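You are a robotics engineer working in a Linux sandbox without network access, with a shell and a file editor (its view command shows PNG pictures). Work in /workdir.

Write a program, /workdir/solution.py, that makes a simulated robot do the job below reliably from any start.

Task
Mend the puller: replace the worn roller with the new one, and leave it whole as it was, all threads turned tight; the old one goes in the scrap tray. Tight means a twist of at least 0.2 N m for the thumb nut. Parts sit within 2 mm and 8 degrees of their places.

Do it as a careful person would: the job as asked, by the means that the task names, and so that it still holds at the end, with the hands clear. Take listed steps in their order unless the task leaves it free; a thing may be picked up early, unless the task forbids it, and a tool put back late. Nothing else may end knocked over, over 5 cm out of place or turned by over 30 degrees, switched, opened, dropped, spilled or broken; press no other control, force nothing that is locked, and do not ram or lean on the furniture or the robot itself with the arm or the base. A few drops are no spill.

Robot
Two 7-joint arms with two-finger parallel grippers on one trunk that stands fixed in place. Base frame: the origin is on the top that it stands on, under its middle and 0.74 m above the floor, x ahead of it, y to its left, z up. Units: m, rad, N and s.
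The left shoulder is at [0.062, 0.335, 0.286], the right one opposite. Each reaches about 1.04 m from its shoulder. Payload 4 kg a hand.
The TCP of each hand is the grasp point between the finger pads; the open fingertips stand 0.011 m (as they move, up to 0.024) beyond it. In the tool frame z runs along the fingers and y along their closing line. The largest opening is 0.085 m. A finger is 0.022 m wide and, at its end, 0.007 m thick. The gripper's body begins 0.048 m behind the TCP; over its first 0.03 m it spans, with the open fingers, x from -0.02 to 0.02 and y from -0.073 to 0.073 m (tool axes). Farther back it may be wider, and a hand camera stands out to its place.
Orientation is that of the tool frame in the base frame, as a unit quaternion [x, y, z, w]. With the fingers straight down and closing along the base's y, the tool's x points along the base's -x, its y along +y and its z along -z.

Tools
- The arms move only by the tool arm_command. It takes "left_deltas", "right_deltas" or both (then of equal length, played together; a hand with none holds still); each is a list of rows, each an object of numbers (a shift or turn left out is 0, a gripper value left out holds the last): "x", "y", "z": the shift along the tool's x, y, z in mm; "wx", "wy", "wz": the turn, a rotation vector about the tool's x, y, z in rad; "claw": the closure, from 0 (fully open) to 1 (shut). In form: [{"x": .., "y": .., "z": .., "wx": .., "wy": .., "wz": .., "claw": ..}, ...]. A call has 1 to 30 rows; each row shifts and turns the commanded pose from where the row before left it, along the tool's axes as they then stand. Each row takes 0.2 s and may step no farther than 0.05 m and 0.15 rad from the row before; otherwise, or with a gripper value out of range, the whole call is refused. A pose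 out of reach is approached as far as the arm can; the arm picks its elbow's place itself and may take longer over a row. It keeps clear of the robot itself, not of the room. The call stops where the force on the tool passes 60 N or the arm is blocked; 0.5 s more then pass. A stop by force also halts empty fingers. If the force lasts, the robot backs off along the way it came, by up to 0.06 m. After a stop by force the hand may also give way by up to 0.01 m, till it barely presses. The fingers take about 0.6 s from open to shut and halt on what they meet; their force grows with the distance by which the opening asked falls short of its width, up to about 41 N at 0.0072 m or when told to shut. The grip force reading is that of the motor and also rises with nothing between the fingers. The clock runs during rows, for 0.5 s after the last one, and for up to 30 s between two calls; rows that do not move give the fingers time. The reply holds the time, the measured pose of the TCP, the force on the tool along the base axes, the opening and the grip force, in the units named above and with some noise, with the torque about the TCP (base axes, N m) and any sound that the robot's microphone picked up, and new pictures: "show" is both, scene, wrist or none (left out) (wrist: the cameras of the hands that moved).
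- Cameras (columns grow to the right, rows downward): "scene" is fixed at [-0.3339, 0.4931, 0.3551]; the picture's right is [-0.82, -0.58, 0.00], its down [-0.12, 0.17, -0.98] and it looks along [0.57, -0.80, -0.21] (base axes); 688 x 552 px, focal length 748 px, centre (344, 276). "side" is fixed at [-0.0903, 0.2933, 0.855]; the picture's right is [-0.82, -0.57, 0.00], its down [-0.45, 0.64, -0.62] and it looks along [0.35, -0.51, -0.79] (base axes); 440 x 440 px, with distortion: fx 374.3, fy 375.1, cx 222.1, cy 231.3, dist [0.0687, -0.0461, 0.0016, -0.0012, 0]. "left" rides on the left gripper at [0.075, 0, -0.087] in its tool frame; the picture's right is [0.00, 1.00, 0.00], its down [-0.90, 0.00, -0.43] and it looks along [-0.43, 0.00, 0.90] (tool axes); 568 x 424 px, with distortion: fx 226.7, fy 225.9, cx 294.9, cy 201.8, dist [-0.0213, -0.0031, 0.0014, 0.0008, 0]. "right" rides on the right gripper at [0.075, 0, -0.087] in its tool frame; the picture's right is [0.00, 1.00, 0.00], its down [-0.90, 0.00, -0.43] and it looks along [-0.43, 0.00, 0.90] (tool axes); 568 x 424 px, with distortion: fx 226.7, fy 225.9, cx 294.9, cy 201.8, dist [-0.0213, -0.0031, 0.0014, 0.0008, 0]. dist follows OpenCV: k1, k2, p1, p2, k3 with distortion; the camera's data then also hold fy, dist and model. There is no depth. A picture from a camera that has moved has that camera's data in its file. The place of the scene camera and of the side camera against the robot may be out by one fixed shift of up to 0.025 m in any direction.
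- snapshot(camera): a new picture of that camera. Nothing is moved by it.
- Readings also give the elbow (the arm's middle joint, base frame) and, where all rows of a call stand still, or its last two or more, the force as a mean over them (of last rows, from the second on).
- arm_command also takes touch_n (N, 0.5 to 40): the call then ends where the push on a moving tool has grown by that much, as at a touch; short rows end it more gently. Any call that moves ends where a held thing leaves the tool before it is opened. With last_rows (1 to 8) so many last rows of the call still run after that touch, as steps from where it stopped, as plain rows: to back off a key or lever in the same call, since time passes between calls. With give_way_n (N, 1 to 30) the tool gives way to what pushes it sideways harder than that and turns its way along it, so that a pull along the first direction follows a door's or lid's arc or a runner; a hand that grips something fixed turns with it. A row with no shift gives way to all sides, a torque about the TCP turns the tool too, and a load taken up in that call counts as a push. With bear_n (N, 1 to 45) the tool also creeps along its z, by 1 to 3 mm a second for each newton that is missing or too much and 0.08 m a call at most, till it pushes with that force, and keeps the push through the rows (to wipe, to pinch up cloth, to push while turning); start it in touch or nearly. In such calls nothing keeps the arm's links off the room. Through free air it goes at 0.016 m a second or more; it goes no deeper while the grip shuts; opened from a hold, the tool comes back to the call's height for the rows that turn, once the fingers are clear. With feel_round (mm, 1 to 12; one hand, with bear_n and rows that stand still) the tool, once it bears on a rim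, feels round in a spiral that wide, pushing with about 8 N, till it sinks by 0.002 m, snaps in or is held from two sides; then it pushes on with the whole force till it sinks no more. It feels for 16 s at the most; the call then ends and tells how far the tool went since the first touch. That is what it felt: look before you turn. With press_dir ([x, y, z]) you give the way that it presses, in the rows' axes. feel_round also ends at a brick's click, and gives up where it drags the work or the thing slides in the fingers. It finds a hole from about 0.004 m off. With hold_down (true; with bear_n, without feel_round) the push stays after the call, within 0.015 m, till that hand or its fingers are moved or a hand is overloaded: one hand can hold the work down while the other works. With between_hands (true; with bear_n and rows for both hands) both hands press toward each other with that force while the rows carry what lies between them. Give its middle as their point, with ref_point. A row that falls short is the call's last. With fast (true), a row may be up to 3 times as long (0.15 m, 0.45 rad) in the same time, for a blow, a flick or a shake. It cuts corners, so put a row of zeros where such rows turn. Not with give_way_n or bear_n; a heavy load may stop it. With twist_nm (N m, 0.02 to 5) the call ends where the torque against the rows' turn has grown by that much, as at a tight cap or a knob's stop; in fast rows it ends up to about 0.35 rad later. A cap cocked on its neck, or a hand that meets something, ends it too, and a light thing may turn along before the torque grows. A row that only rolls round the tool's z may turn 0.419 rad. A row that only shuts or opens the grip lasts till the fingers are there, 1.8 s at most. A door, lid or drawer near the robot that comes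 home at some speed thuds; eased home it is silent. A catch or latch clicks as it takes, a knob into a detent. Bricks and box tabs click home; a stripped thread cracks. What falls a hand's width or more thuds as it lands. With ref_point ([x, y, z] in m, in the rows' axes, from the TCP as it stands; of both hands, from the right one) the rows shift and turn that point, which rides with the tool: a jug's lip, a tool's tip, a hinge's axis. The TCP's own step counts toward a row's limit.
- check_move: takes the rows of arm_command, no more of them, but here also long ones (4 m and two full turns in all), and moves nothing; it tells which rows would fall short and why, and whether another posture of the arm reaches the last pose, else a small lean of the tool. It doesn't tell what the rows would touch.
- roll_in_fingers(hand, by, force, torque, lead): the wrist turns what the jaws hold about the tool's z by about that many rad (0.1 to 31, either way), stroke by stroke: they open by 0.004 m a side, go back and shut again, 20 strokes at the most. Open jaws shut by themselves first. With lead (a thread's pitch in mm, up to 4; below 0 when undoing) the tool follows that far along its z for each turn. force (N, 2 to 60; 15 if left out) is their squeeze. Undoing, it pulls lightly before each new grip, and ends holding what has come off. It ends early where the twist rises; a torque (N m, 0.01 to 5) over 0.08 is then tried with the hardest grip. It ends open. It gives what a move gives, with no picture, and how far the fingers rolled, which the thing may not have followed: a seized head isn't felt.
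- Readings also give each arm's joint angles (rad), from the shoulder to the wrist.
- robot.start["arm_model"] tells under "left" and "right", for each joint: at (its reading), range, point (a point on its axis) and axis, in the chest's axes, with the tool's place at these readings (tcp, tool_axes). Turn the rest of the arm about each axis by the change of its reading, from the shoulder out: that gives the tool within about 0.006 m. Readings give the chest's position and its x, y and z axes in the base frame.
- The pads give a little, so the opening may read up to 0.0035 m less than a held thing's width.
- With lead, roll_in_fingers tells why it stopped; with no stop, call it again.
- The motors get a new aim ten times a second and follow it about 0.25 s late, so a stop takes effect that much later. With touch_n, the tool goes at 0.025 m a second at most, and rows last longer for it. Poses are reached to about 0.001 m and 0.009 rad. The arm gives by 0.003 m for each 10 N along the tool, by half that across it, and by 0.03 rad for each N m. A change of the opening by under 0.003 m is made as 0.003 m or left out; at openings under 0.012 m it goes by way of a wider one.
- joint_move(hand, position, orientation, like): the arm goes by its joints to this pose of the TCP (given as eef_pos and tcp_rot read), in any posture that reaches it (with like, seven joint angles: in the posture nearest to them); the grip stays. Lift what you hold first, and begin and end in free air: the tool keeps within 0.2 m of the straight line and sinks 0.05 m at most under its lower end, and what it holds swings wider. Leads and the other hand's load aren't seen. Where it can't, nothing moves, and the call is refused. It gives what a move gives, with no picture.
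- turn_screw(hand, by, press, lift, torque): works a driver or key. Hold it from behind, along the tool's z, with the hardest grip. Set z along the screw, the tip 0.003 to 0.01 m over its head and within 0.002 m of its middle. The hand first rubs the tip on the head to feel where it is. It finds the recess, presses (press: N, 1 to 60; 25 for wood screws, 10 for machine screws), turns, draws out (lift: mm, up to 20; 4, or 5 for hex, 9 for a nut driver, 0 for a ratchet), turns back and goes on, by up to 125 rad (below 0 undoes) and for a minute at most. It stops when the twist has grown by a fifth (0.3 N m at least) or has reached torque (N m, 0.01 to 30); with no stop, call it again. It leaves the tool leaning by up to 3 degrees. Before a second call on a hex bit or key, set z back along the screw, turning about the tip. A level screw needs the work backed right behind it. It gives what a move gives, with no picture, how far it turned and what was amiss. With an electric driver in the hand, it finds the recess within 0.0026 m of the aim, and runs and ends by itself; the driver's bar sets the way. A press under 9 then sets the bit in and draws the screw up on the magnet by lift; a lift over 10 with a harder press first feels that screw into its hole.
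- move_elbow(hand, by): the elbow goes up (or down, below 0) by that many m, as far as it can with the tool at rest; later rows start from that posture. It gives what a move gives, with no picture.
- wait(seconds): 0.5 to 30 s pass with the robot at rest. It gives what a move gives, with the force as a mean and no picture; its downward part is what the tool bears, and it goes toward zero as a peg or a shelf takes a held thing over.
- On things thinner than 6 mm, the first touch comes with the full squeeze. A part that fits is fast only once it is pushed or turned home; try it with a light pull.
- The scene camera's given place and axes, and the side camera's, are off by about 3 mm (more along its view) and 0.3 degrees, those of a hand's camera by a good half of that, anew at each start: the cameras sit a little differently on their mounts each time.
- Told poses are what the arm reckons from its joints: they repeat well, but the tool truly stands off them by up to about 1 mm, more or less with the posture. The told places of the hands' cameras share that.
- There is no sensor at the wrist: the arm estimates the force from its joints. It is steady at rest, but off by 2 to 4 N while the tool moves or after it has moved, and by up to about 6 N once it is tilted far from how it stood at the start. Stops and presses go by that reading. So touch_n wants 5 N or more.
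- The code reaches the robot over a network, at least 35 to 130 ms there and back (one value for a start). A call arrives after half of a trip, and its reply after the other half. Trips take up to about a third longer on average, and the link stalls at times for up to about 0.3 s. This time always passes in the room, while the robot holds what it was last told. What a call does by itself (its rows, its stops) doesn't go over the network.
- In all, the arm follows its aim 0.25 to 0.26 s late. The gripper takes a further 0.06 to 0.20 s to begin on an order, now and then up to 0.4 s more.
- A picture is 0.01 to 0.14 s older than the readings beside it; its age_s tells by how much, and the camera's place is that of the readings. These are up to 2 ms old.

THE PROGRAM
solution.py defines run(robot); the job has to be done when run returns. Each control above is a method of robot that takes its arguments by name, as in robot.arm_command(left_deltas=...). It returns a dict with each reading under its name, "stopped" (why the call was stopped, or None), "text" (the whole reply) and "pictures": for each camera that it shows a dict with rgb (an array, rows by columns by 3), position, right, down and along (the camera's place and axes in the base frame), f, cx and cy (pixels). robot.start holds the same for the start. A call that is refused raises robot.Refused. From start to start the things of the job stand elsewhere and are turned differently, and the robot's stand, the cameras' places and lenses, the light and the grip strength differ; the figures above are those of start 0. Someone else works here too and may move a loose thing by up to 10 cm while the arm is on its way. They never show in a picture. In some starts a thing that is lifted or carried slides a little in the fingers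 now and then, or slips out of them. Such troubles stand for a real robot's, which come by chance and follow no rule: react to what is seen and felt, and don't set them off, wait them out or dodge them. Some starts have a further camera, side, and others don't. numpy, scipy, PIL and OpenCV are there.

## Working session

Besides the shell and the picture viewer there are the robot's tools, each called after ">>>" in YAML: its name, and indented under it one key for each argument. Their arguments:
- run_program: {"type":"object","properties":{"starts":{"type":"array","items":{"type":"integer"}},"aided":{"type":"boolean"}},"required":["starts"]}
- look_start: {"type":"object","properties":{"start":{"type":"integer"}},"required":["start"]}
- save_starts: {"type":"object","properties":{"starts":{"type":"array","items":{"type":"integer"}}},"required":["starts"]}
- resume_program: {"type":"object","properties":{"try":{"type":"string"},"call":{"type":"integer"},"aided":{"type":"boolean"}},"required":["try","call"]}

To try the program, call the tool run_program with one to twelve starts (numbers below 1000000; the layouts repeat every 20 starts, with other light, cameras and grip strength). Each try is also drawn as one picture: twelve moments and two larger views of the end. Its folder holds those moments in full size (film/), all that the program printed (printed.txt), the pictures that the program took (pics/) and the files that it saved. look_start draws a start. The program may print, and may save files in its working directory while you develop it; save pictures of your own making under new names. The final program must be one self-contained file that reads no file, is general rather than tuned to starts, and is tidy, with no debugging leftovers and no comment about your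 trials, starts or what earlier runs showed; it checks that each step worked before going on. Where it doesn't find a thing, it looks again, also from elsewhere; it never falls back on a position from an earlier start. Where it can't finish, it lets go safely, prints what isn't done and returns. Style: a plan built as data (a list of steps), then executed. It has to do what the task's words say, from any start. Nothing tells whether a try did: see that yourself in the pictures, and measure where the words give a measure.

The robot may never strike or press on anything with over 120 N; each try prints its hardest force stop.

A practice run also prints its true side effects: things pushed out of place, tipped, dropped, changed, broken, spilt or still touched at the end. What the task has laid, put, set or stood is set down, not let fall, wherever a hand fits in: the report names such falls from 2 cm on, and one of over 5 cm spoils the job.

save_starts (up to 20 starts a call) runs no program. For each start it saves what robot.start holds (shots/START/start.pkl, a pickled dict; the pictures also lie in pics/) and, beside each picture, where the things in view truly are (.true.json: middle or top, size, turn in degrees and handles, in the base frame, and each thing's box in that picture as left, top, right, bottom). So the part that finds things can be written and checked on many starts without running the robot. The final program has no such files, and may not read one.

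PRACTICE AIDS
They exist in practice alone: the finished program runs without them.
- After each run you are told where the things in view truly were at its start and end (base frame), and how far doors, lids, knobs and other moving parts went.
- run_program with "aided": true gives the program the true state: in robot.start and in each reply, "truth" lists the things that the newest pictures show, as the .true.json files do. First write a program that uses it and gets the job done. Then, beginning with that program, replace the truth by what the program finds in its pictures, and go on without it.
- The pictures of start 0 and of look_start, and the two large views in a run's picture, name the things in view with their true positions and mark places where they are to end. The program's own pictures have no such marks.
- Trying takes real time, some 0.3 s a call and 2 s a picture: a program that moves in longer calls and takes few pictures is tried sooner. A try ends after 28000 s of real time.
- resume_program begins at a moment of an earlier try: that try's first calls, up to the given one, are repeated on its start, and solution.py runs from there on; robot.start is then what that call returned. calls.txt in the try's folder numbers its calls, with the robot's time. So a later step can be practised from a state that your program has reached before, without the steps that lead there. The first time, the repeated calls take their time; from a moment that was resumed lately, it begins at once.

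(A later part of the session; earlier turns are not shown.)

```bash
cd /workdir && ls runs | tail -8 && ls runs/012_start5 && cut -c1-220 runs/012_start5/notes.txt | head -330
```

```text
010_start34
010_start35
010_start36
011_start0
012_start0
012_start15
012_start5
012_start8
calls.txt
film
film.png
log.pkl
notes.txt
pics
printed.txt
solution.py
[0 t0] STEP make_room
[4 t10] STEP survey
[10 t19]    match 0.04 (array([-106., -194.,   75.]), -78.0)
[10 t19]    match 0.60 (array([290.,  24.,  75.]), -0.2)
[10 t19]    match 0.45 (array([290.,  26.,  75.]), -0.2)
[10 t19]    match 0.80 (array([248., -76.,  30.]), 0.0)
[10 t19]    match 0.72 (array([248., -74.,  30.]), 0.0)
[10 t19]    match 0.59 (array([250., -72.,  30.]), 0.0)
[10 t19]    match 0.69 (array([ 358., -132.,   28.]), 83.5)
[10 t19]    match 0.71 (array([ 358., -126.,   28.]), 80.1)
[10 t19]    match 0.69 (array([ 356., -126.,   28.]), 83.5)
[10 t19] STEP measure_puller
[13 t38]    match 0.62 (array([290.,  24.,  75.]), -0.2)
[15 t40]    match 0.63 (array([290.,  25.,  75.]), -0.2)
[17 t44]    match 0.46 (array([292.,  26.,  75.]), -0.2)
[19 t47]    match 0.64 (array([289.,  24.,  75.]), -0.2)
[21 t54]    match 0.56 (array([290.,  24.,  75.]), -0.2)
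[21 t54]    fit 0.89 [289.5  24.7  -1.3   0.6  -0.1  -3.3   1.8  -1.6   6.1]
[21 t54]    fit 0.70 [ 289.6   24.6 3142.     0.6    0.2   -3.     1.4   -3.6    3.7]
[21 t54] STEP unscrew right thumb nut
[26 t65]   roll 3.14 [ 0.3 -0.2  0.3] F [-1.5, 1.3, 0.1] Mz 0.02 [(0.083, 91.0)]
[28 t72]   roll 3.14 [ 0.3 -0.2  0.4] F [-3.1, -0.3, -0.8] Mz -0.09 [(0.084, -87.0)]
[30 t78]   roll 3.14 [0.1 0.  0.1] F [-3.0, 1.0, 0.0] Mz -0.1 [(0.084, 97.0)]
[32 t85]   roll 3.14 [0.3 0.2 0.6] F [-1.2, -2.1, 0.6] Mz 0.06 [(0.085, -82.0)]
[34 t91]   roll 3.14 [0.1 0.  0.3] F [-3.5, 1.7, -1.2] Mz -0.05 [(0.086, 99.0)]
[36 t98]   roll 3.14 [-0.   0.2 -0. ] F [-2.4, 0.1, -1.4] Mz 0.01 [(0.086, -80.0)]
[38 t104]   roll 3.14 [-0.   0.3  0.6] F [-1.2, -1.8, -0.6] Mz -0.09 [(0.087, 100.0)]
[40 t111]   roll 3.14 [-0.   0.1  0.2] F [-3.2, -0.4, -1.9] Mz 0.02 [(0.087, -80.0)]
[42 t118]   roll 3.14 [0.1 0.1 0.8] F [-3.5, -1.0, 1.9] Mz -0.06 [(0.088, 100.0)]
[44 t124]   roll 3.14 [0.1 0.  0.3] F [-2.3, 0.1, -0.8] Mz -0.02 [(0.089, -80.0)]
[46 t131]   roll 3.14 [-0.1  0.3 -0.2] F [-3.9, 2.4, -1.0] Mz -0.02 [(0.089, 100.0)]
[48 t137]   roll 3.14 [ 0.6  0.2 -0.2] F [-0.4, 1.1, -0.9] Mz -0.06 [(0.09, -80.0)]
[50 t144]   roll 3.14 [0.4 0.  0.3] F [0.3, 2.7, -1.9] Mz -0.09 [(0.09, 100.0)]
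[51 t145]   push [289.4 -35.3 112.5] off [ 0.7 -0.2 -0.2] F [0.6, 2.0, -2.6]
[52 t146]   push [289.4 -35.3 109. ] off [0.3 0.1 0.3] F [1.7, 1.8, -2.3]
[52 t146]   free True [ 3.1 -3. ] [-1.9, -2.6, -2.3]
[52 t146]   hold right thumb nut [ 0.1 -0.  11.6] op 0.0256 grip 43.0
[52 t146] STEP take_off right thumb nut
[54 t147]   best [212.  145.9  26.6] [-90.   0.] room [16.9]
[58 t154]   push [212.  145.9  25.6] off [-0.4 -0.2  0.6] F [-0.5, 1.1, -1.0]
[61 t156]    match 0.80 (array([212., 146.,  15.]), 0.0)
[61 t156]    fit 0.81 [211.7 145.2  -0. ]
[61 t156]   locate right thumb nut True [211.7 145.2  15. ] truth [212. 146.   8.] yaw 54.0 tilt 0
[61 t156] STEP unscrew left thumb nut
[66 t168]   roll 3.14 [-0.6  0.4 -0. ] F [-1.0, -0.3, -1.3] Mz 0.09 [(0.083, 91.0)]
[68 t174]   roll 3.14 [ 0.  0. -0.] F [-3.0, -0.3, 0.5] Mz 0.0 [(0.084, -87.0)]
[70 t181]   roll 3.14 [-0.2  0.3  0.2] F [-2.1, 1.7, -0.2] Mz -0.01 [(0.084, 97.0)]
[72 t188]   roll 3.14 [-0.2  0.2  0.2] F [-4.8, -4.5, 1.7] Mz -0.1 [(0.085, -82.0)]
[74 t195]   roll 3.14 [-0.1  0.1 -0.2] F [-3.4, -0.4, -0.2] Mz -0.01 [(0.086, 99.0)]
[76 t202]   roll 3.14 [-0.7  0.8 -0.1] F [-5.5, 1.5, -1.5] Mz -0.02 [(0.086, -81.0)]
[78 t210]   roll 3.14 [-0.8  0.9 -0.1] F [-5.2, 3.2, -1.2] Mz -0.02 [(0.087, 100.0)]
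[80 t218]   roll 3.14 [-0.7  0.7 -0.2] F [-1.8, 1.4, -0.6] Mz -0.16 [(0.087, -79.0)]
[82 t224]   roll 3.14 [-0.7  0.8 -0.1] F [-1.6, 2.9, 2.3] Mz -0.05 [(0.088, 101.0)]
[84 t231]   roll 3.14 [-0.5  0.3 -0.2] F [-3.2, 2.9, 0.4] Mz 0.02 [(0.089, -80.0)]
[86 t237]   roll 3.14 [-0.7  0.5 -0.3] F [-3.7, 0.9, -1.1] Mz -0.11 [(0.089, 100.0)]
[88 t245]   roll 3.14 [-0.4  0.8  0.2] F [-2.9, 1.8, -1.4] Mz 0.06 [(0.09, -79.0)]
[90 t251]   roll 3.14 [ 0.4 -0.1 -0.3] F [-2.2, 1.7, -0.3] Mz -0.09 [(0.091, 101.0)]
[91 t253]   push [289.6  84.7 112.5] off [ 0.6 -0.1 -0.6] F [1.2, 1.1, -1.1]
[92 t254]   push [289.6  84.7 109. ] off [-0.3  0.2 -0.1] F [1.6, 1.3, -0.5]
[92 t254]   free True [ 3.4 -3. ] [-0.3, -1.1, -0.5]
[92 t254]   hold left thumb nut [-0.3  0.  11.2] op 0.026 grip 42.6
[92 t254] STEP take_off left thumb nut
[94 t255]   best [380.  146.3  26.2] [-90.   0.] room [15.8]
[97 t260]   push [380.  146.3  25.2] off [-0.5 -0.   0.5] F [0.8, 0.1, 0.2]
[100 t263]    match 0.81 (array([380., 147.,  15.]), 0.0)
[100 t263]    fit 0.83 [379.5 145.9   0. ]
[100 t263]   locate left thumb nut True [379.5 145.9  15. ] truth [380. 146.   8.] yaw 56.0 tilt 0
[100 t263] STEP take_off gear cover
[105 t272]   hold gear cover [ 0.2 -0.  15.3] op 0.0441 grip 42.7
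[107 t273]   best [152.  -70.2  23.3] [-90.   0.] room [15.2]
[111 t279]   push [152.  -70.2  22.3] off [-0.1  0.1  1.1] F [0.5, 0.4, 1.9]
[114 t283]    match 0.89 (array([152., -70.,   8.]), 0.0)
[114 t283]    fit 1.00 [151.3 -69.6  -4. ]
[114 t283]    fit 0.90 [ 151.3  -69.5 3137.7]
[114 t283]   locate gear cover True [151.3 -69.6   8. ] truth [152. -69.   4.] yaw -90.0 tilt 0
[114 t283] STEP take_off right spacer
[120 t292]   hold right spacer [ 1.  -0.  13.1] op 0.0151 grip 42.4
[122 t294]   best [ 260.  -131.    27.1] [-90.   0.] room [11.9]
[125 t299]    STOP stopped in row 6 (right hand): the force on the tool changed by as much as was asked; the commanded pose now lies on the row's line, as far along as t [ 260.8 -130.7   27.1]
[125 t299]   push [ 260.  -131.    26.1] off [0.8 0.3 1. ] F [0.9, 0.7, 0.1]
[128 t302]    match 0.72 (array([ 261., -130.,   14.]), 0.0)
[128 t302]    fit 0.98 [ 260.8 -129.7    0. ]
[128 t302]   locate right spacer True [ 260.8 -129.7   14. ] truth [ 261. -129.    7.] yaw -90.0 tilt 0
[128 t302] STEP take_off left spacer
[133 t309]   hold left spacer [ 0.3 -0.  12.6] op 0.0151 grip 42.7
[135 t311]   best [152.  133.7  26.6] [-90.   0.] room [18.]
[139 t317]   push [152.  133.7  25.6] off [0.4 0.3 1.1] F [0.0, 1.1, 4.0]
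[142 t320]    match 0.71 (array([152., 135.,  14.]), 0.0)
[142 t320]    fit 0.95 [152.3 134.6   0. ]
[142 t320]   locate left spacer True [152.3 134.6  14. ] truth [153. 135.   7.] yaw -89.0 tilt 0
[142 t320] STEP take_off small gear
[148 t330]   hold small gear [-0.3 -0.  16.4] op 0.026 grip 42.9
[150 t332]   best [116.   62.3  26.4] [-90.   0.] room [14.8]
[154 t338]   push [116.   62.3  25.4] off [-0.5  0.1  1.2] F [0.2, 1.1, 1.7]
[157 t341]    match 0.75 (array([116.,  62.,  10.]), 0.0)
[157 t341]    fit 0.57 [116.1  61.9   0. ]
[157 t341]   locate small gear True [116.1  61.9  10. ] truth [116.  63.   5.] yaw -90.0 tilt 0
[157 t341] STEP take_off large gear
[163 t351]   hold large gear [ 0.4  0.  14.8] op 0.0359 grip 42.8
[165 t353]   best [176.  193.6  24.8] [-90.   0.] room [24.1]
[169 t360]   push [176.  193.6  23.8] off [-0.1  0.4  0.9] F [0.3, 0.9, 0.2]
[172 t364]    match 0.95 (array([176., 194.,  10.]), 0.0)
[172 t364]    fit 0.58 [175.5 194.3  -0. ]
[172 t364]   locate large gear True [175.5 194.3  10. ] truth [176. 195.   5.] yaw -90.0 tilt 0
[172 t364] STEP take_off bearing plate
[178 t374]   hold bearing plate [-0.6  0.  15.3] op 0.0441 grip 42.2
[180 t376]   best [ 56.  146.6  23.3] [-90.   0.] room [21.5]
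[184 t382]   push [ 56.  146.6  22.3] off [ 0.2 -0.1  1. ] F [-0.9, 2.9, 1.0]
[187 t386]    match 0.86 (array([ 57., 146.,   8.]), 0.0)
[187 t386]    fit 0.85 [ 56.6 146.4  -6.5]
[187 t386]    fit 0.78 [  56.6  146.5 3135.2]
[187 t386]   locate bearing plate True [ 56.6 146.4   8. ] truth [ 57. 147.   4.] yaw -90.0 tilt 0
[187 t386] STEP scrap worn roller
[188 t386]   best [ 358. -126.  140.] [-90.   0.] room [71.9]
[192 t393]    match 0.90 (array([ 359., -129.,   28.]), 81.6)
[192 t393]    fit 0.50 [ 360.7 -129.  1429.6]
[192 t393]    fit 0.50 [ 360.7 -129.  4571.2]
[192 t393]   locate scrap tray True [ 360.7 -129.    28. ] truth [ 360. -131.   14.] yaw -8.0 tilt 0
[197 t402]   hold worn roller [ 0.3 -0.   9.6] op 0.0359 grip 42.7
[199 t405]   best [ 360.7 -129.3   43.6] [-90.   0.] room [29.8]
[202 t409]    match 0.67 (array([ 358.7, -129. ,   28. ]), 81.9)
[202 t409]    fit 0.57 [ 360.5 -129.2 1427.2]
[202 t409]    fit 0.57 [ 360.5 -129.2 4568.8]
[202 t409]   locate scrap tray True [ 360.5 -129.2   28. ] truth [ 360. -131.   14.] yaw -8.0 tilt 0
[204 t413]   push [ 360.7 -129.3   42.6] off [0.4 0.2 1.2] F [0.1, 0.9, 1.8]
[207 t416]    match 0.63 (array([ 360.7, -129. ,   34. ]), 0.0)
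[207 t416]    fit 0.94 [ 361.  -128.8    0. ]
[207 t416]   locate worn roller True [ 361.  -128.8   34. ] truth [ 362. -129.   19.] yaw -90.0 tilt 0
[207 t416] STEP put_on new roller
[209 t417]   best [248.  -76.   34.7] [-105.    0.] room [10.5]
[212 t420]    match 0.83 (array([249., -75.,  30.]), 0.0)
[212 t420]    fit 0.86 [248.7 -74.8   0. ]
[212 t420]   locate new roller True [248.7 -74.8  30. ] truth [249. -75.  15.] yaw 0.0 tilt 0
[215 t423]   hold new roller [0.1 0.  4.9] op 0.0349 grip 43.1
[220 t428]    fit 0.80 [-0.4  0.   0.   0.   0. ]
[221 t430]   push [289.5  39.6 110.5] off [0.7 0.2 0.5] F [0.0, 0.2, -0.9]
[222 t431]   push [289.5  39.6 102.5] off [-0.2 -0.1 -0.3] F [0.3, -0.3, -0.6]
[223 t434]   push [289.5  39.6  47.9] off [0.1 0.1 1.2] F [-0.7, 1.6, 1.8]
[226 t438]    match 0.60 (array([289.5,  39.7,  44. ]), 0.0)
[226 t438]    fit 0.81 [289.8  39.6  -0. ]
[226 t438]   locate new roller True [289.8  39.6  44. ] truth [290.  40.  29.] yaw 14.0 tilt 0
[226 t438] STEP put_on bearing plate
[228 t439]   best [ 56.6 146.4  23.2] [-90.4   0. ] room [21.6]
[232 t445]    match 0.78 (array([ 56.6, 146.4,   8. ]), -0.4)
[232 t445]    fit 0.91 [ 56.6 146.   -6.4]
[232 t445]    fit 0.77 [  56.6  146.2 3134.6]
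[232 t445]   locate bearing plate True [ 56.6 146.    8. ] truth [ 57. 147.   4.] yaw -90.0 tilt 0
[235 t449]   hold bearing plate [ 0.2 -0.  16.1] op 0.0441 grip 42.6
[240 t456]    fit 0.92 [ 0.1  0.2 -0.8  3.8 -1.2]
[241 t457]   push [289.5  24.5 115.6] off [-0.2  0.1 -0.2] F [0.2, 0.9, -1.6]
[242 t459]   push [289.5  24.5 107.6] off [ 0.1 -0.2 -0.2] F [-0.7, 0.7, -1.3]
[243 t459]    fit 0.95 [ 0.1  0.2 -0.7  2.  -0.7]
[244 t462]   push [289.5  24.5  68.1] off [ 0.2 -0.2  0.8] F [-0.4, 1.1, 2.0]
[247 t465]    match 0.66 (array([289.5,  24.7,  53. ]), -0.1)
[247 t465]    fit 0.79 [289.9  25.1  -6.6]
[247 t465]    fit 0.72 [ 290.    25.1 3135. ]
[247 t465]   locate bearing plate True [289.9  25.1  53. ] truth [290.  25.  49.] yaw -90.0 tilt 0
[247 t465] STEP put_on large gear
[249 t466]   best [175.5 194.3  24.7] [-90.   0.] room [24.9]
[253 t472]    match 0.90 (array([176.5, 193.3,  10. ]), 0.0)
[253 t472]    fit 0.63 [175.7 193.9  -0. ]
[253 t472]   locate large gear True [175.7 193.9  10. ] truth [176. 195.   5.] yaw -90.0 tilt 0
[256 t475]   hold large gear [ 0.7 -0.  15.1] op 0.0359 grip 42.6
[261 t483]    fit 0.45 [0.4 0.2 0.  0.  0. ]
[262 t484]   push [289.5  39.  100.7] off [ 0.4 -0.3 -0.3] F [1.0, 1.9, -0.3]
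[263 t485]   push [289.5  39.   92.7] off [0.4 0.2 0.4] F [1.2, 0.7, 0.5]
[264 t486]   push [289.5  39.   77.1] off [0.5 0.1 1.2] F [1.6, 0.9, 3.2]
[267 t490]    match 0.60 (array([289.5,  39.7,  63. ]), 0.0)
[267 t490]    fit 0.61 [289.  40.   0.]
[267 t490]   locate large gear True [289.  40.  63.] truth [290.  40.  58.] yaw -90.0 tilt 0
[267 t490] STEP put_on small gear
[269 t491]   best [116.1  61.9  25.6] [-90.   0.] room [14.6]
[273 t495]    match 0.78 (array([116.1,  61.9,  10. ]), 0.0)
[273 t495]    fit 0.55 [116.   62.2   0. ]
[273 t495]   locate small gear True [116.   62.2  10. ] truth [116.  63.   5.] yaw -90.0 tilt 0
[276 t499]   hold small gear [-0.5 -0.  15.5] op 0.026 grip 43.3
[281 t504]    fit 0.59 [-0.4 -0.2 -0.   0.   0. ]
[282 t505]   push [289.5   8.2 101.1] off [ 0.6 -0.1 -0.1] F [-0.7, 0.0, -1.4]
[283 t507]   push [289.5   8.2  93.1] off [ 0.2 -0.1 -0.3] F [0.3, 1.5, -0.8]
[284 t508]   push [289.5   8.2  77.5] off [0.5 0.3 0.8] F [0.7, 1.7, 1.3]
[287 t511]    match 0.48 (array([289.5,   3.7,  63. ]), 0.0)
[287 t511]    fit 0.44 [289.1   3.5   0. ]
[287 t511]   locate small gear True [289.1   3.5  63. ] truth [290.   8.  58.] yaw -90.0 tilt 0
[287 t511] STEP put_on left spacer
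[289 t512]   best [152.3 134.6  27.1] [-90.   0.] room [18.]
[293 t517]    match 0.74 (array([152.3, 134.6,  14. ]), 0.0)
[293 t517]    fit 0.95 [152.4 134.2   0. ]
[293 t517]   locate left spacer True [152.4 134.2  14. ] truth [153. 135.   7.] yaw -89.0 tilt 0
[296 t520]   hold left spacer [ 0.  -0.  13.1] op 0.0151 grip 42.9
[301 t526]    fit 0.73 [-0.2 -0.   0.   0.  -0. ]
[302 t527]   push [289.6  84.7 118.6] off [ 0.3  0.2 -0.2] F [1.3, 0.0, 1.2]
[303 t528]   push [289.6  84.7 110.6] off [-0.5 -0.1  0.1] F [-0.3, 0.6, 0.6]
[304 t530]   push [289.6  84.7  79.1] off [-0.5 -0.2  0.9] F [-1.2, 0.9, 3.2]
[307 t534]    match 0.31 (array([288.6,  89.7,  67. ]), 0.0)
[307 t534]   locate left spacer False [289.6  84.7  67. ] truth [290.  85.  60.] yaw -89.0 tilt 0
[307 t534] STEP put_on right spacer
[309 t534]   best [ 260.8 -129.7   27.1] [-90.   0.] room [13.9]
[312 t538]    match 0.75 (array([ 260.8, -129.7,   14. ]), 0.0)
[312 t538]    fit 0.98 [ 260.9 -129.9    0. ]
[312 t538]   locate right spacer True [ 260.9 -129.9   14. ] truth [ 261. -129.    7.] yaw -90.0 tilt 0
[315 t541]   hold right spacer [-0.3 -0.  13.4] op 0.0151 grip 42.9
[320 t546]    fit 0.80 [-0.2 -0.1  0.   0.   0. ]
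[321 t547]   push [289.4 -35.  118.9] off [-0.4  0.2  0. ] F [0.8, 1.1, 0.1]
[322 t548]   push [289.4 -35.  110.9] off [-0.1  0.1  0.2] F [0.7, 0.0, -0.2]
[323 t551]   push [289.4 -35.   79.4] off [0.1 0.  0.9] F [0.6, 0.2, 0.7]
[326 t554]    match 0.35 (array([289.4, -30.3,  67. ]), 0.0)
[326 t554]    fit 0.61 [289.  -30.4   0. ]
[326 t554]   locate right spacer True [289.  -30.4  67. ] truth [290. -35.  60.] yaw -90.0 tilt 0
[326 t554] STEP put_on gear cover
[328 t555]   best [151.3 -69.6  23.2] [-90.2   0. ] room [16.6]
[332 t559]    match 0.87 (array([151.3, -69.6,   8. ]), -0.2)
[332 t559]    fit 0.98 [151.5 -69.6  -4.3]
[332 t559]    fit 0.88 [ 151.5  -69.5 3137.3]
[332 t559]   locate gear cover True [151.5 -69.6   8. ] truth [152. -69.   4.] yaw -90.0 tilt 0
[335 t563]   hold gear cover [ 0.1  0.  15.3] op 0.0441 grip 43.3
[340 t568]    fit 0.92 [-0.1  0.2 -0.5  4.1 -5.4]
[341 t569]   push [289.5  24.6 114.8] off [-0.   0.2  0.7] F [2.2, 2.2, -1.2]
[342 t571]   push [289.5  24.6 106.8] off [0.2 0.3 0.2] F [1.5, 1.9, 0.1]
[343 t572]    fit 0.96 [-0.1  0.2 -0.3  2.4 -4.7]
[344 t573]   push [289.5  24.6  89.3] off [ 0.2 -0.1  1. ] F [1.5, 1.8, -0.6]
[347 t576]    match 0.71 (array([289.5,  24.7,  75. ]), -0.1)
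[347 t576]    fit 0.93 [289.7  24.7   1.4]
[347 t576]    fit 0.85 [ 289.7   24.5 3143.2]
[347 t576]   locate gear cover True [289.7  24.7  75. ] truth [290.  25.  71.] yaw -90.0 tilt 0
[347 t576] STEP put_on left thumb nut
[349 t577]   best [379.5 145.9  26.6] [-90.   0.] room [15.2]
[352 t581]    match 0.84 (array([379.5, 146.9,  15. ]), 0.0)
[352 t581]    fit 0.82 [379.4 145.8   0. ]
[352 t581]   locate left thumb nut True [379.4 145.8  15. ] truth [380. 146.   8.] yaw 56.0 tilt 0
[355 t584]   hold left thumb nut [ 0.1  0.  11.8] op 0.0256 grip 43.3
[360 t589]    fit 0.82 [ 0.   0.2  0.  -0.  -0. ]
[361 t590]   push [289.6  84.6 118.3] off [-0.   0.1 -0.2] F [0.0, -1.3, -0.8]
[362 t591]   push [289.6  84.6 110.3] off [-0.  -0.3 -0.7] F [-0.3, -0.8, -1.3]
[363 t592]   push [289.6  84.6 108.5] off [-0.  -0.3  1.1] F [-0.6, -1.5, 2.0]
[366 t595]    match 0.79 (array([289.6,  85.7,  97.7]), 0.0)
[366 t595]    fit 0.86 [289.6  84.6   0. ]
[366 t595]   locate left thumb nut True [289.6  84.6  97.7] truth [290.  85.  90.] yaw 55.0 tilt 0
[366 t595] STEP screw_tight left thumb nut
[371 t604]   roll -3.14 [ 0.5 -0.2 -0.7] F [0.7, -2.7, -0.1] Mz 0.09 [(0.089, -119.0)]
[372 t605]   push [289.6  84.7 112.2] off [ 0.4 -0.1 -4.2] F [2.1, 1.3, -8.3]
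[373 t606]   push [289.6  84.7 108.7] off [ 0.4 -0.1 -0.7] F [0.5, 0.4, -0.3]
[373 t606]   free False [0. 0.] [-0.1, -8.3, -0.3]
[375 t614]   roll -3.14 [ 0.  -0.4  0.5] F [4.2, -0.2, 0.7] Mz -0.08 [(0.089, 62.0)]
[377 t621]   roll -3.14 [ 0.2 -0.4  0.1] F [2.9, 1.7, -1.4] Mz 0.01 [(0.088, -118.0)]
[379 t628]   roll -3.14 [ 0.  -0.1  0.5] F [3.2, 0.3, -1.0] Mz -0.1 [(0.087, 62.0)]
[381 t634]   roll -3.14 [ 0.3 -0.4  0.3] F [3.0, -1.9, -0.5] Mz -0.09 [(0.087, -118.0)]
[383 t642]   roll -3.14 [-0.2 -0.1 -0.4] F [1.7, 0.6, -1.4] Mz -0.1 [(0.086, 63.0)]
[385 t649]   roll -3.14 [-0.2 -0.3  0.1] F [3.1, -0.4, -1.1] Mz 0.0 [(0.086, -118.0)]
[387 t656]   roll -3.14 [ 0.2 -0.5  0. ] F [2.0, -1.1, 0.0] Mz -0.01 [(0.085, 62.0)]
[389 t663]   roll -3.14 [ 0.1 -0.3 -0.2] F [3.5, 0.2, -0.9] Mz -0.02 [(0.084, -118.0)]
[391 t670]   roll -3.14 [ 0.2 -0.5  0.2] F [2.5, 0.4, -1.3] Mz 0.0 [(0.084, 62.0)]
[393 t677]   roll -3.14 [-0.2 -0.2 -0.4] F [3.7, -0.9, 0.4] Mz -0.11 [(0.083, -118.0)]
[395 t683]   roll -3.14 [ 0.  -0.3 -0.1] F [2.8, -0.6, 0.6] Mz -0.14 [(0.082, 62.0)]
[397 t688]    STOP stopped in row 4 (right hand): the torque grew by the amount asked; the commanded pose is now the measured one [289.5  84.9 102.4]
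[397 t688]   roll -3.14 [0. 0. 0.] F [-0.2, -0.9, -0.9] Mz -0.35 [(0.082, 40.0)]
[401 t694]   roll -0.08 [-0.1  0.2  0.3] F [1.4, 1.9, -1.3] Mz -0.07 [(0.082, 40.0)]
[402 t695]   roll -0.08 [-0.1  0.3  0.3] F [1.2, 1.2, -0.9] Mz 0.23 [(0.082, 40.0)]
[403 t696]   roll -0.08 [-0.1  0.5  0.2] F [3.0, 1.5, -0.5] Mz 0.32 [(0.082, 36.0)]
[404 t696]   roll -0.08 [-0.1  0.5  0.2] F [2.0, 1.1, -0.8] Mz 0.4 [(0.082, 34.0)]
[405 t698]   roll -0.08 [-0.   0.4  0.2] F [1.9, 3.1, -2.4] Mz 0.31 [(0.082, 34.0)]
[406 t698]   roll -0.08 [ 0.1 -0.1  0.1] F [1.7, 1.6, -2.9] Mz 0.12 [(0.082, 34.0)]
[407 t700]   roll -0.08 [ 0.1 -0.3  0.1] F [0.6, 1.2, -1.5] Mz 0.09 [(0.082, 34.0)]
[408 t700]   roll -0.08 [ 0.1 -0.2  0.1] F [0.1, 1.7, -0.5] Mz 0.1 [(0.082, 33.0)]
[409 t701]   roll -0.08 [-0.  -0.4  0. ] F [0.3, 1.9, -0.2] Mz -0.02 [(0.082, 33.0)]
[410 t702]   roll -0.08 [ 0.1 -0.2  0. ] F [0.4, 1.4, 1.2] Mz -0.09 [(0.082, 34.0)]
[413 t706]    STOP stopped in row 2 (right hand): the torque grew by the amount asked; the commanded pose is now the measured one [289.4  85.  102.1]
[413 t706]   roll -3.14 [0. 0. 0.] F [-1.3, 0.2, -0.7] Mz -0.01 [(0.082, 33.0)]
[417 t712]   roll -0.08 [-0.2  0.6 -0.1] F [1.6, 1.7, 0.0] Mz 0.12 [(0.082, 33.0)]
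[418 t712]   roll -0.08 [-0.1  0.6 -0.1] F [1.6, 1.7, -0.8] Mz -0.09 [(0.082, 33.0)]
[419 t713]   roll -0.08 [-0.1  0.6 -0.1] F [1.4, 2.4, -0.2] Mz 0.3 [(0.082, 33.0)]
[420 t714]   roll -0.08 [-0.1  0.7 -0.2] F [1.6, 2.1, -0.3] Mz 0.42 [(0.082, 33.0)]
[421 t715]   roll -0.08 [ 0.   0.4 -0.2] F [0.5, 1.6, 0.1] Mz 0.37 [(0.082, 33.0)]
[422 t716]   roll -0.08 [ 0.  -0.  -0.3] F [-0.2, 1.2, -0.9] Mz 0.27 [(0.082, 33.0)]
[423 t717]   roll -0.08 [ 0.   0.1 -0.3] F [0.5, 0.9, 0.7] Mz 0.24 [(0.082, 32.0)]
[424 t718]   roll -0.08 [ 0.   0.3 -0.3] F [0.9, 0.7, -0.2] Mz 0.21 [(0.082, 32.0)]
[425 t719]   roll -0.08 [ 0.   0.1 -0.4] F [-0.8, 1.3, 0.0] Mz 0.09 [(0.082, 32.0)]
[426 t720]   roll -0.08 [ 0.   0.3 -0.3] F [-1.3, 0.8, -0.9] Mz -0.08 [(0.082, 32.0)]
[429 t723]    match 0.69 (array([290.6,  84.7,  90. ]), 0.0)
[429 t723]    fit 1.00 [289.8  85.   -0. ]
[429 t723]   locate left thumb nut True [289.8  85.   90. ] truth [290.  85.  82.] yaw 32.0 tilt 0
[429 t723] STEP put_on right thumb nut
[431 t724]   best [211.7 145.2  26.6] [-90.   0.] room [16.9]
[434 t727]    match 0.79 (array([211.7, 146.2,  15. ]), 0.0)
[434 t727]    fit 0.82 [211.9 145.3  -0. ]
[434 t727]   locate right thumb nut True [211.9 145.3  15. ] truth [212. 146.   8.] yaw 54.0 tilt 0
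[437 t731]   hold right thumb nut [ 0.1 -0.  11.2] op 0.0256 grip 42.8
[442 t738]    fit 0.79 [-0.2  0.1  0.  -0.   0. ]
[443 t739]   push [289.4 -35.4 117.7] off [0.5 0.1 0.3] F [-1.2, 1.8, -0.1]
[444 t740]   push [289.4 -35.4 109.7] off [ 0.3  0.4 -0.1] F [-1.4, 0.8, -0.9]
[445 t741]   push [289.4 -35.4 107.9] off [0.4 0.2 0.9] F [-1.2, 0.0, 0.0]
[448 t745]    match 0.79 (array([290.4, -34.3,  97.7]), 0.0)
[448 t745]    fit 0.88 [289.9 -35.4   0. ]
[448 t745]   locate right thumb nut True [289.9 -35.4  97.7] truth [290. -35.  90.] yaw 54.0 tilt 0
[448 t745] STEP screw_tight right thumb nut
[453 t754]   roll -3.14 [ 0.4 -0.3 -1.2] F [1.1, 2.4, -1.8] Mz -0.07 [(0.089, -119.0)]
[454 t755]   push [289.4 -35.3 112.2] off [ 0.4 -0.3 -4.9] F [2.5, 4.5, -12.3]
[455 t756]   push [289.4 -35.3 108.7] off [ 0.4 -0.3 -1.4] F [0.9, 2.5, -5.5]
[455 t756]   free False [0. 0.] [-1.8, -12.3, -5.5]
[457 t765]   roll -3.14 [-0.1 -0.1  0.1] F [1.6, 0.3, -1.8] Mz -0.29 [(0.089, 62.0)]
[459 t772]   roll -3.14 [-0.4  0.2  0.2] F [1.5, -0.9, -1.9] Mz -0.16 [(0.088, -118.0)]
[461 t779]   roll -3.14 [-0.4  0.4 -0.1] F [0.2, 3.3, -1.4] Mz -0.03 [(0.087, 62.0)]
[463 t786]   roll -3.14 [-0.2  0.1  0.1] F [1.7, -1.8, -0.7] Mz -0.16 [(0.087, -118.0)]
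[465 t792]   roll -3.14 [-0.1 -0.2 -0.1] F [0.2, -0.5, 0.3] Mz -0.13 [(0.086, 62.0)]
[467 t799]   roll -3.14 [-0.1 -0.1  0.8] F [1.0, 0.4, -0.1] Mz -0.18 [(0.086, -118.0)]
[469 t806]   roll -3.14 [-0.1 -0.3 -0.2] F [0.8, -1.4, -0.3] Mz -0.16 [(0.085, 62.0)]
[471 t813]   roll -3.14 [-0.2  0.5 -0.5] F [2.0, 1.5, -0.2] Mz -0.13 [(0.084, -118.0)]
[473 t820]   roll -3.14 [ 0.1 -0.2  0.4] F [3.1, -1.6, 0.1] Mz -0.08 [(0.084, 62.0)]
[475 t827]   roll -3.14 [ 0.1 -0.1  0.5] F [2.1, -1.7, -0.6] Mz -0.05 [(0.083, -118.0)]
[477 t834]   roll -3.14 [ 0.4 -0.4  0.3] F [4.8, -0.1, 0.2] Mz -0.07 [(0.082, 62.0)]
[479 t838]    STOP stopped in row 3 (right hand): the torque grew by the amount asked; the commanded pose is now the measured one [289.4 -34.6 102.3]
[479 t838]   roll -3.14 [0. 0. 0.] F [-0.2, 0.1, -0.6] Mz -0.24 [(0.082, 46.0)]
[483 t844]   roll -0.08 [ 0.2 -0.2 -0.6] F [-2.8, -1.2, -0.7] Mz 0.21 [(0.082, 43.0)]
[484 t845]   roll -0.08 [ 0.3 -0.4 -0.7] F [-2.8, -0.5, 0.0] Mz 0.39 [(0.082, 40.0)]
[485 t846]   roll -0.08 [ 0.3 -0.6 -0.7] F [-2.4, -1.0, 0.0] Mz 0.38 [(0.082, 37.0)]
[486 t847]   roll -0.08 [ 0.2 -0.5 -0.8] F [-1.9, -0.9, -0.8] Mz 0.4 [(0.082, 34.0)]
[487 t848]   roll -0.08 [-0.  -0.6 -0.9] F [-3.0, 0.2, -0.9] Mz 0.23 [(0.082, 34.0)]
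[488 t849]   roll -0.08 [-0.  -0.3 -1. ] F [-2.3, 0.3, -0.7] Mz 0.15 [(0.082, 34.0)]
[489 t850]   roll -0.08 [-0.1 -0.4 -0.9] F [-3.8, 0.9, -1.3] Mz 0.21 [(0.082, 34.0)]
[490 t851]   roll -0.08 [-0.1 -0.1 -0.9] F [-3.2, 0.7, -0.2] Mz 0.07 [(0.082, 34.0)]
[491 t852]   roll -0.08 [-0.   0.3 -0.9] F [-5.2, 2.8, -0.2] Mz -0.1 [(0.082, 34.0)]
[492 t853]   roll -0.08 [ 0.2  0.5 -1.1] F [-3.1, 3.0, -0.2] Mz -0.06 [(0.082, 34.0)]
[495 t857]    STOP stopped in row 2 (right hand): the torque grew by the amount asked; the commanded pose is now the measured one [290.3 -35.8 101.5]
[495 t857]   roll -3.14 [0. 0. 0.] F [-0.9, 1.3, -1.4] Mz -0.06 [(0.082, 34.0)]
[499 t862]   roll -0.08 [ 0.1 -0.1 -0.3] F [-0.3, 0.4, -0.6] Mz -0.07 [(0.082, 34.0)]
[500 t863]   roll -0.08 [ 0.   0.1 -0.3] F [1.3, 1.2, -0.1] Mz -0.08 [(0.082, 34.0)]
[501 t864]   roll -0.08 [ 0.   0.2 -0.3] F [0.8, 0.7, -0.9] Mz 0.25 [(0.082, 34.0)]
[502 t865]   roll -0.08 [-0.1  0.5 -0.3] F [0.4, 1.0, -1.3] Mz 0.46 [(0.082, 33.0)]
[503 t866]   roll -0.08 [ 0.  -0.  -0.4] F [-0.3, 1.9, -2.0] Mz 0.34 [(0.082, 33.0)]
[504 t868]   roll -0.08 [ 0.  -0.2 -0.4] F [0.5, 0.8, -1.2] Mz -0.07 [(0.082, 33.0)]
[505 t868]   roll -0.08 [ 0.1 -0.  -0.3] F [-0.9, 1.4, -1.3] Mz 0.14 [(0.082, 33.0)]
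```

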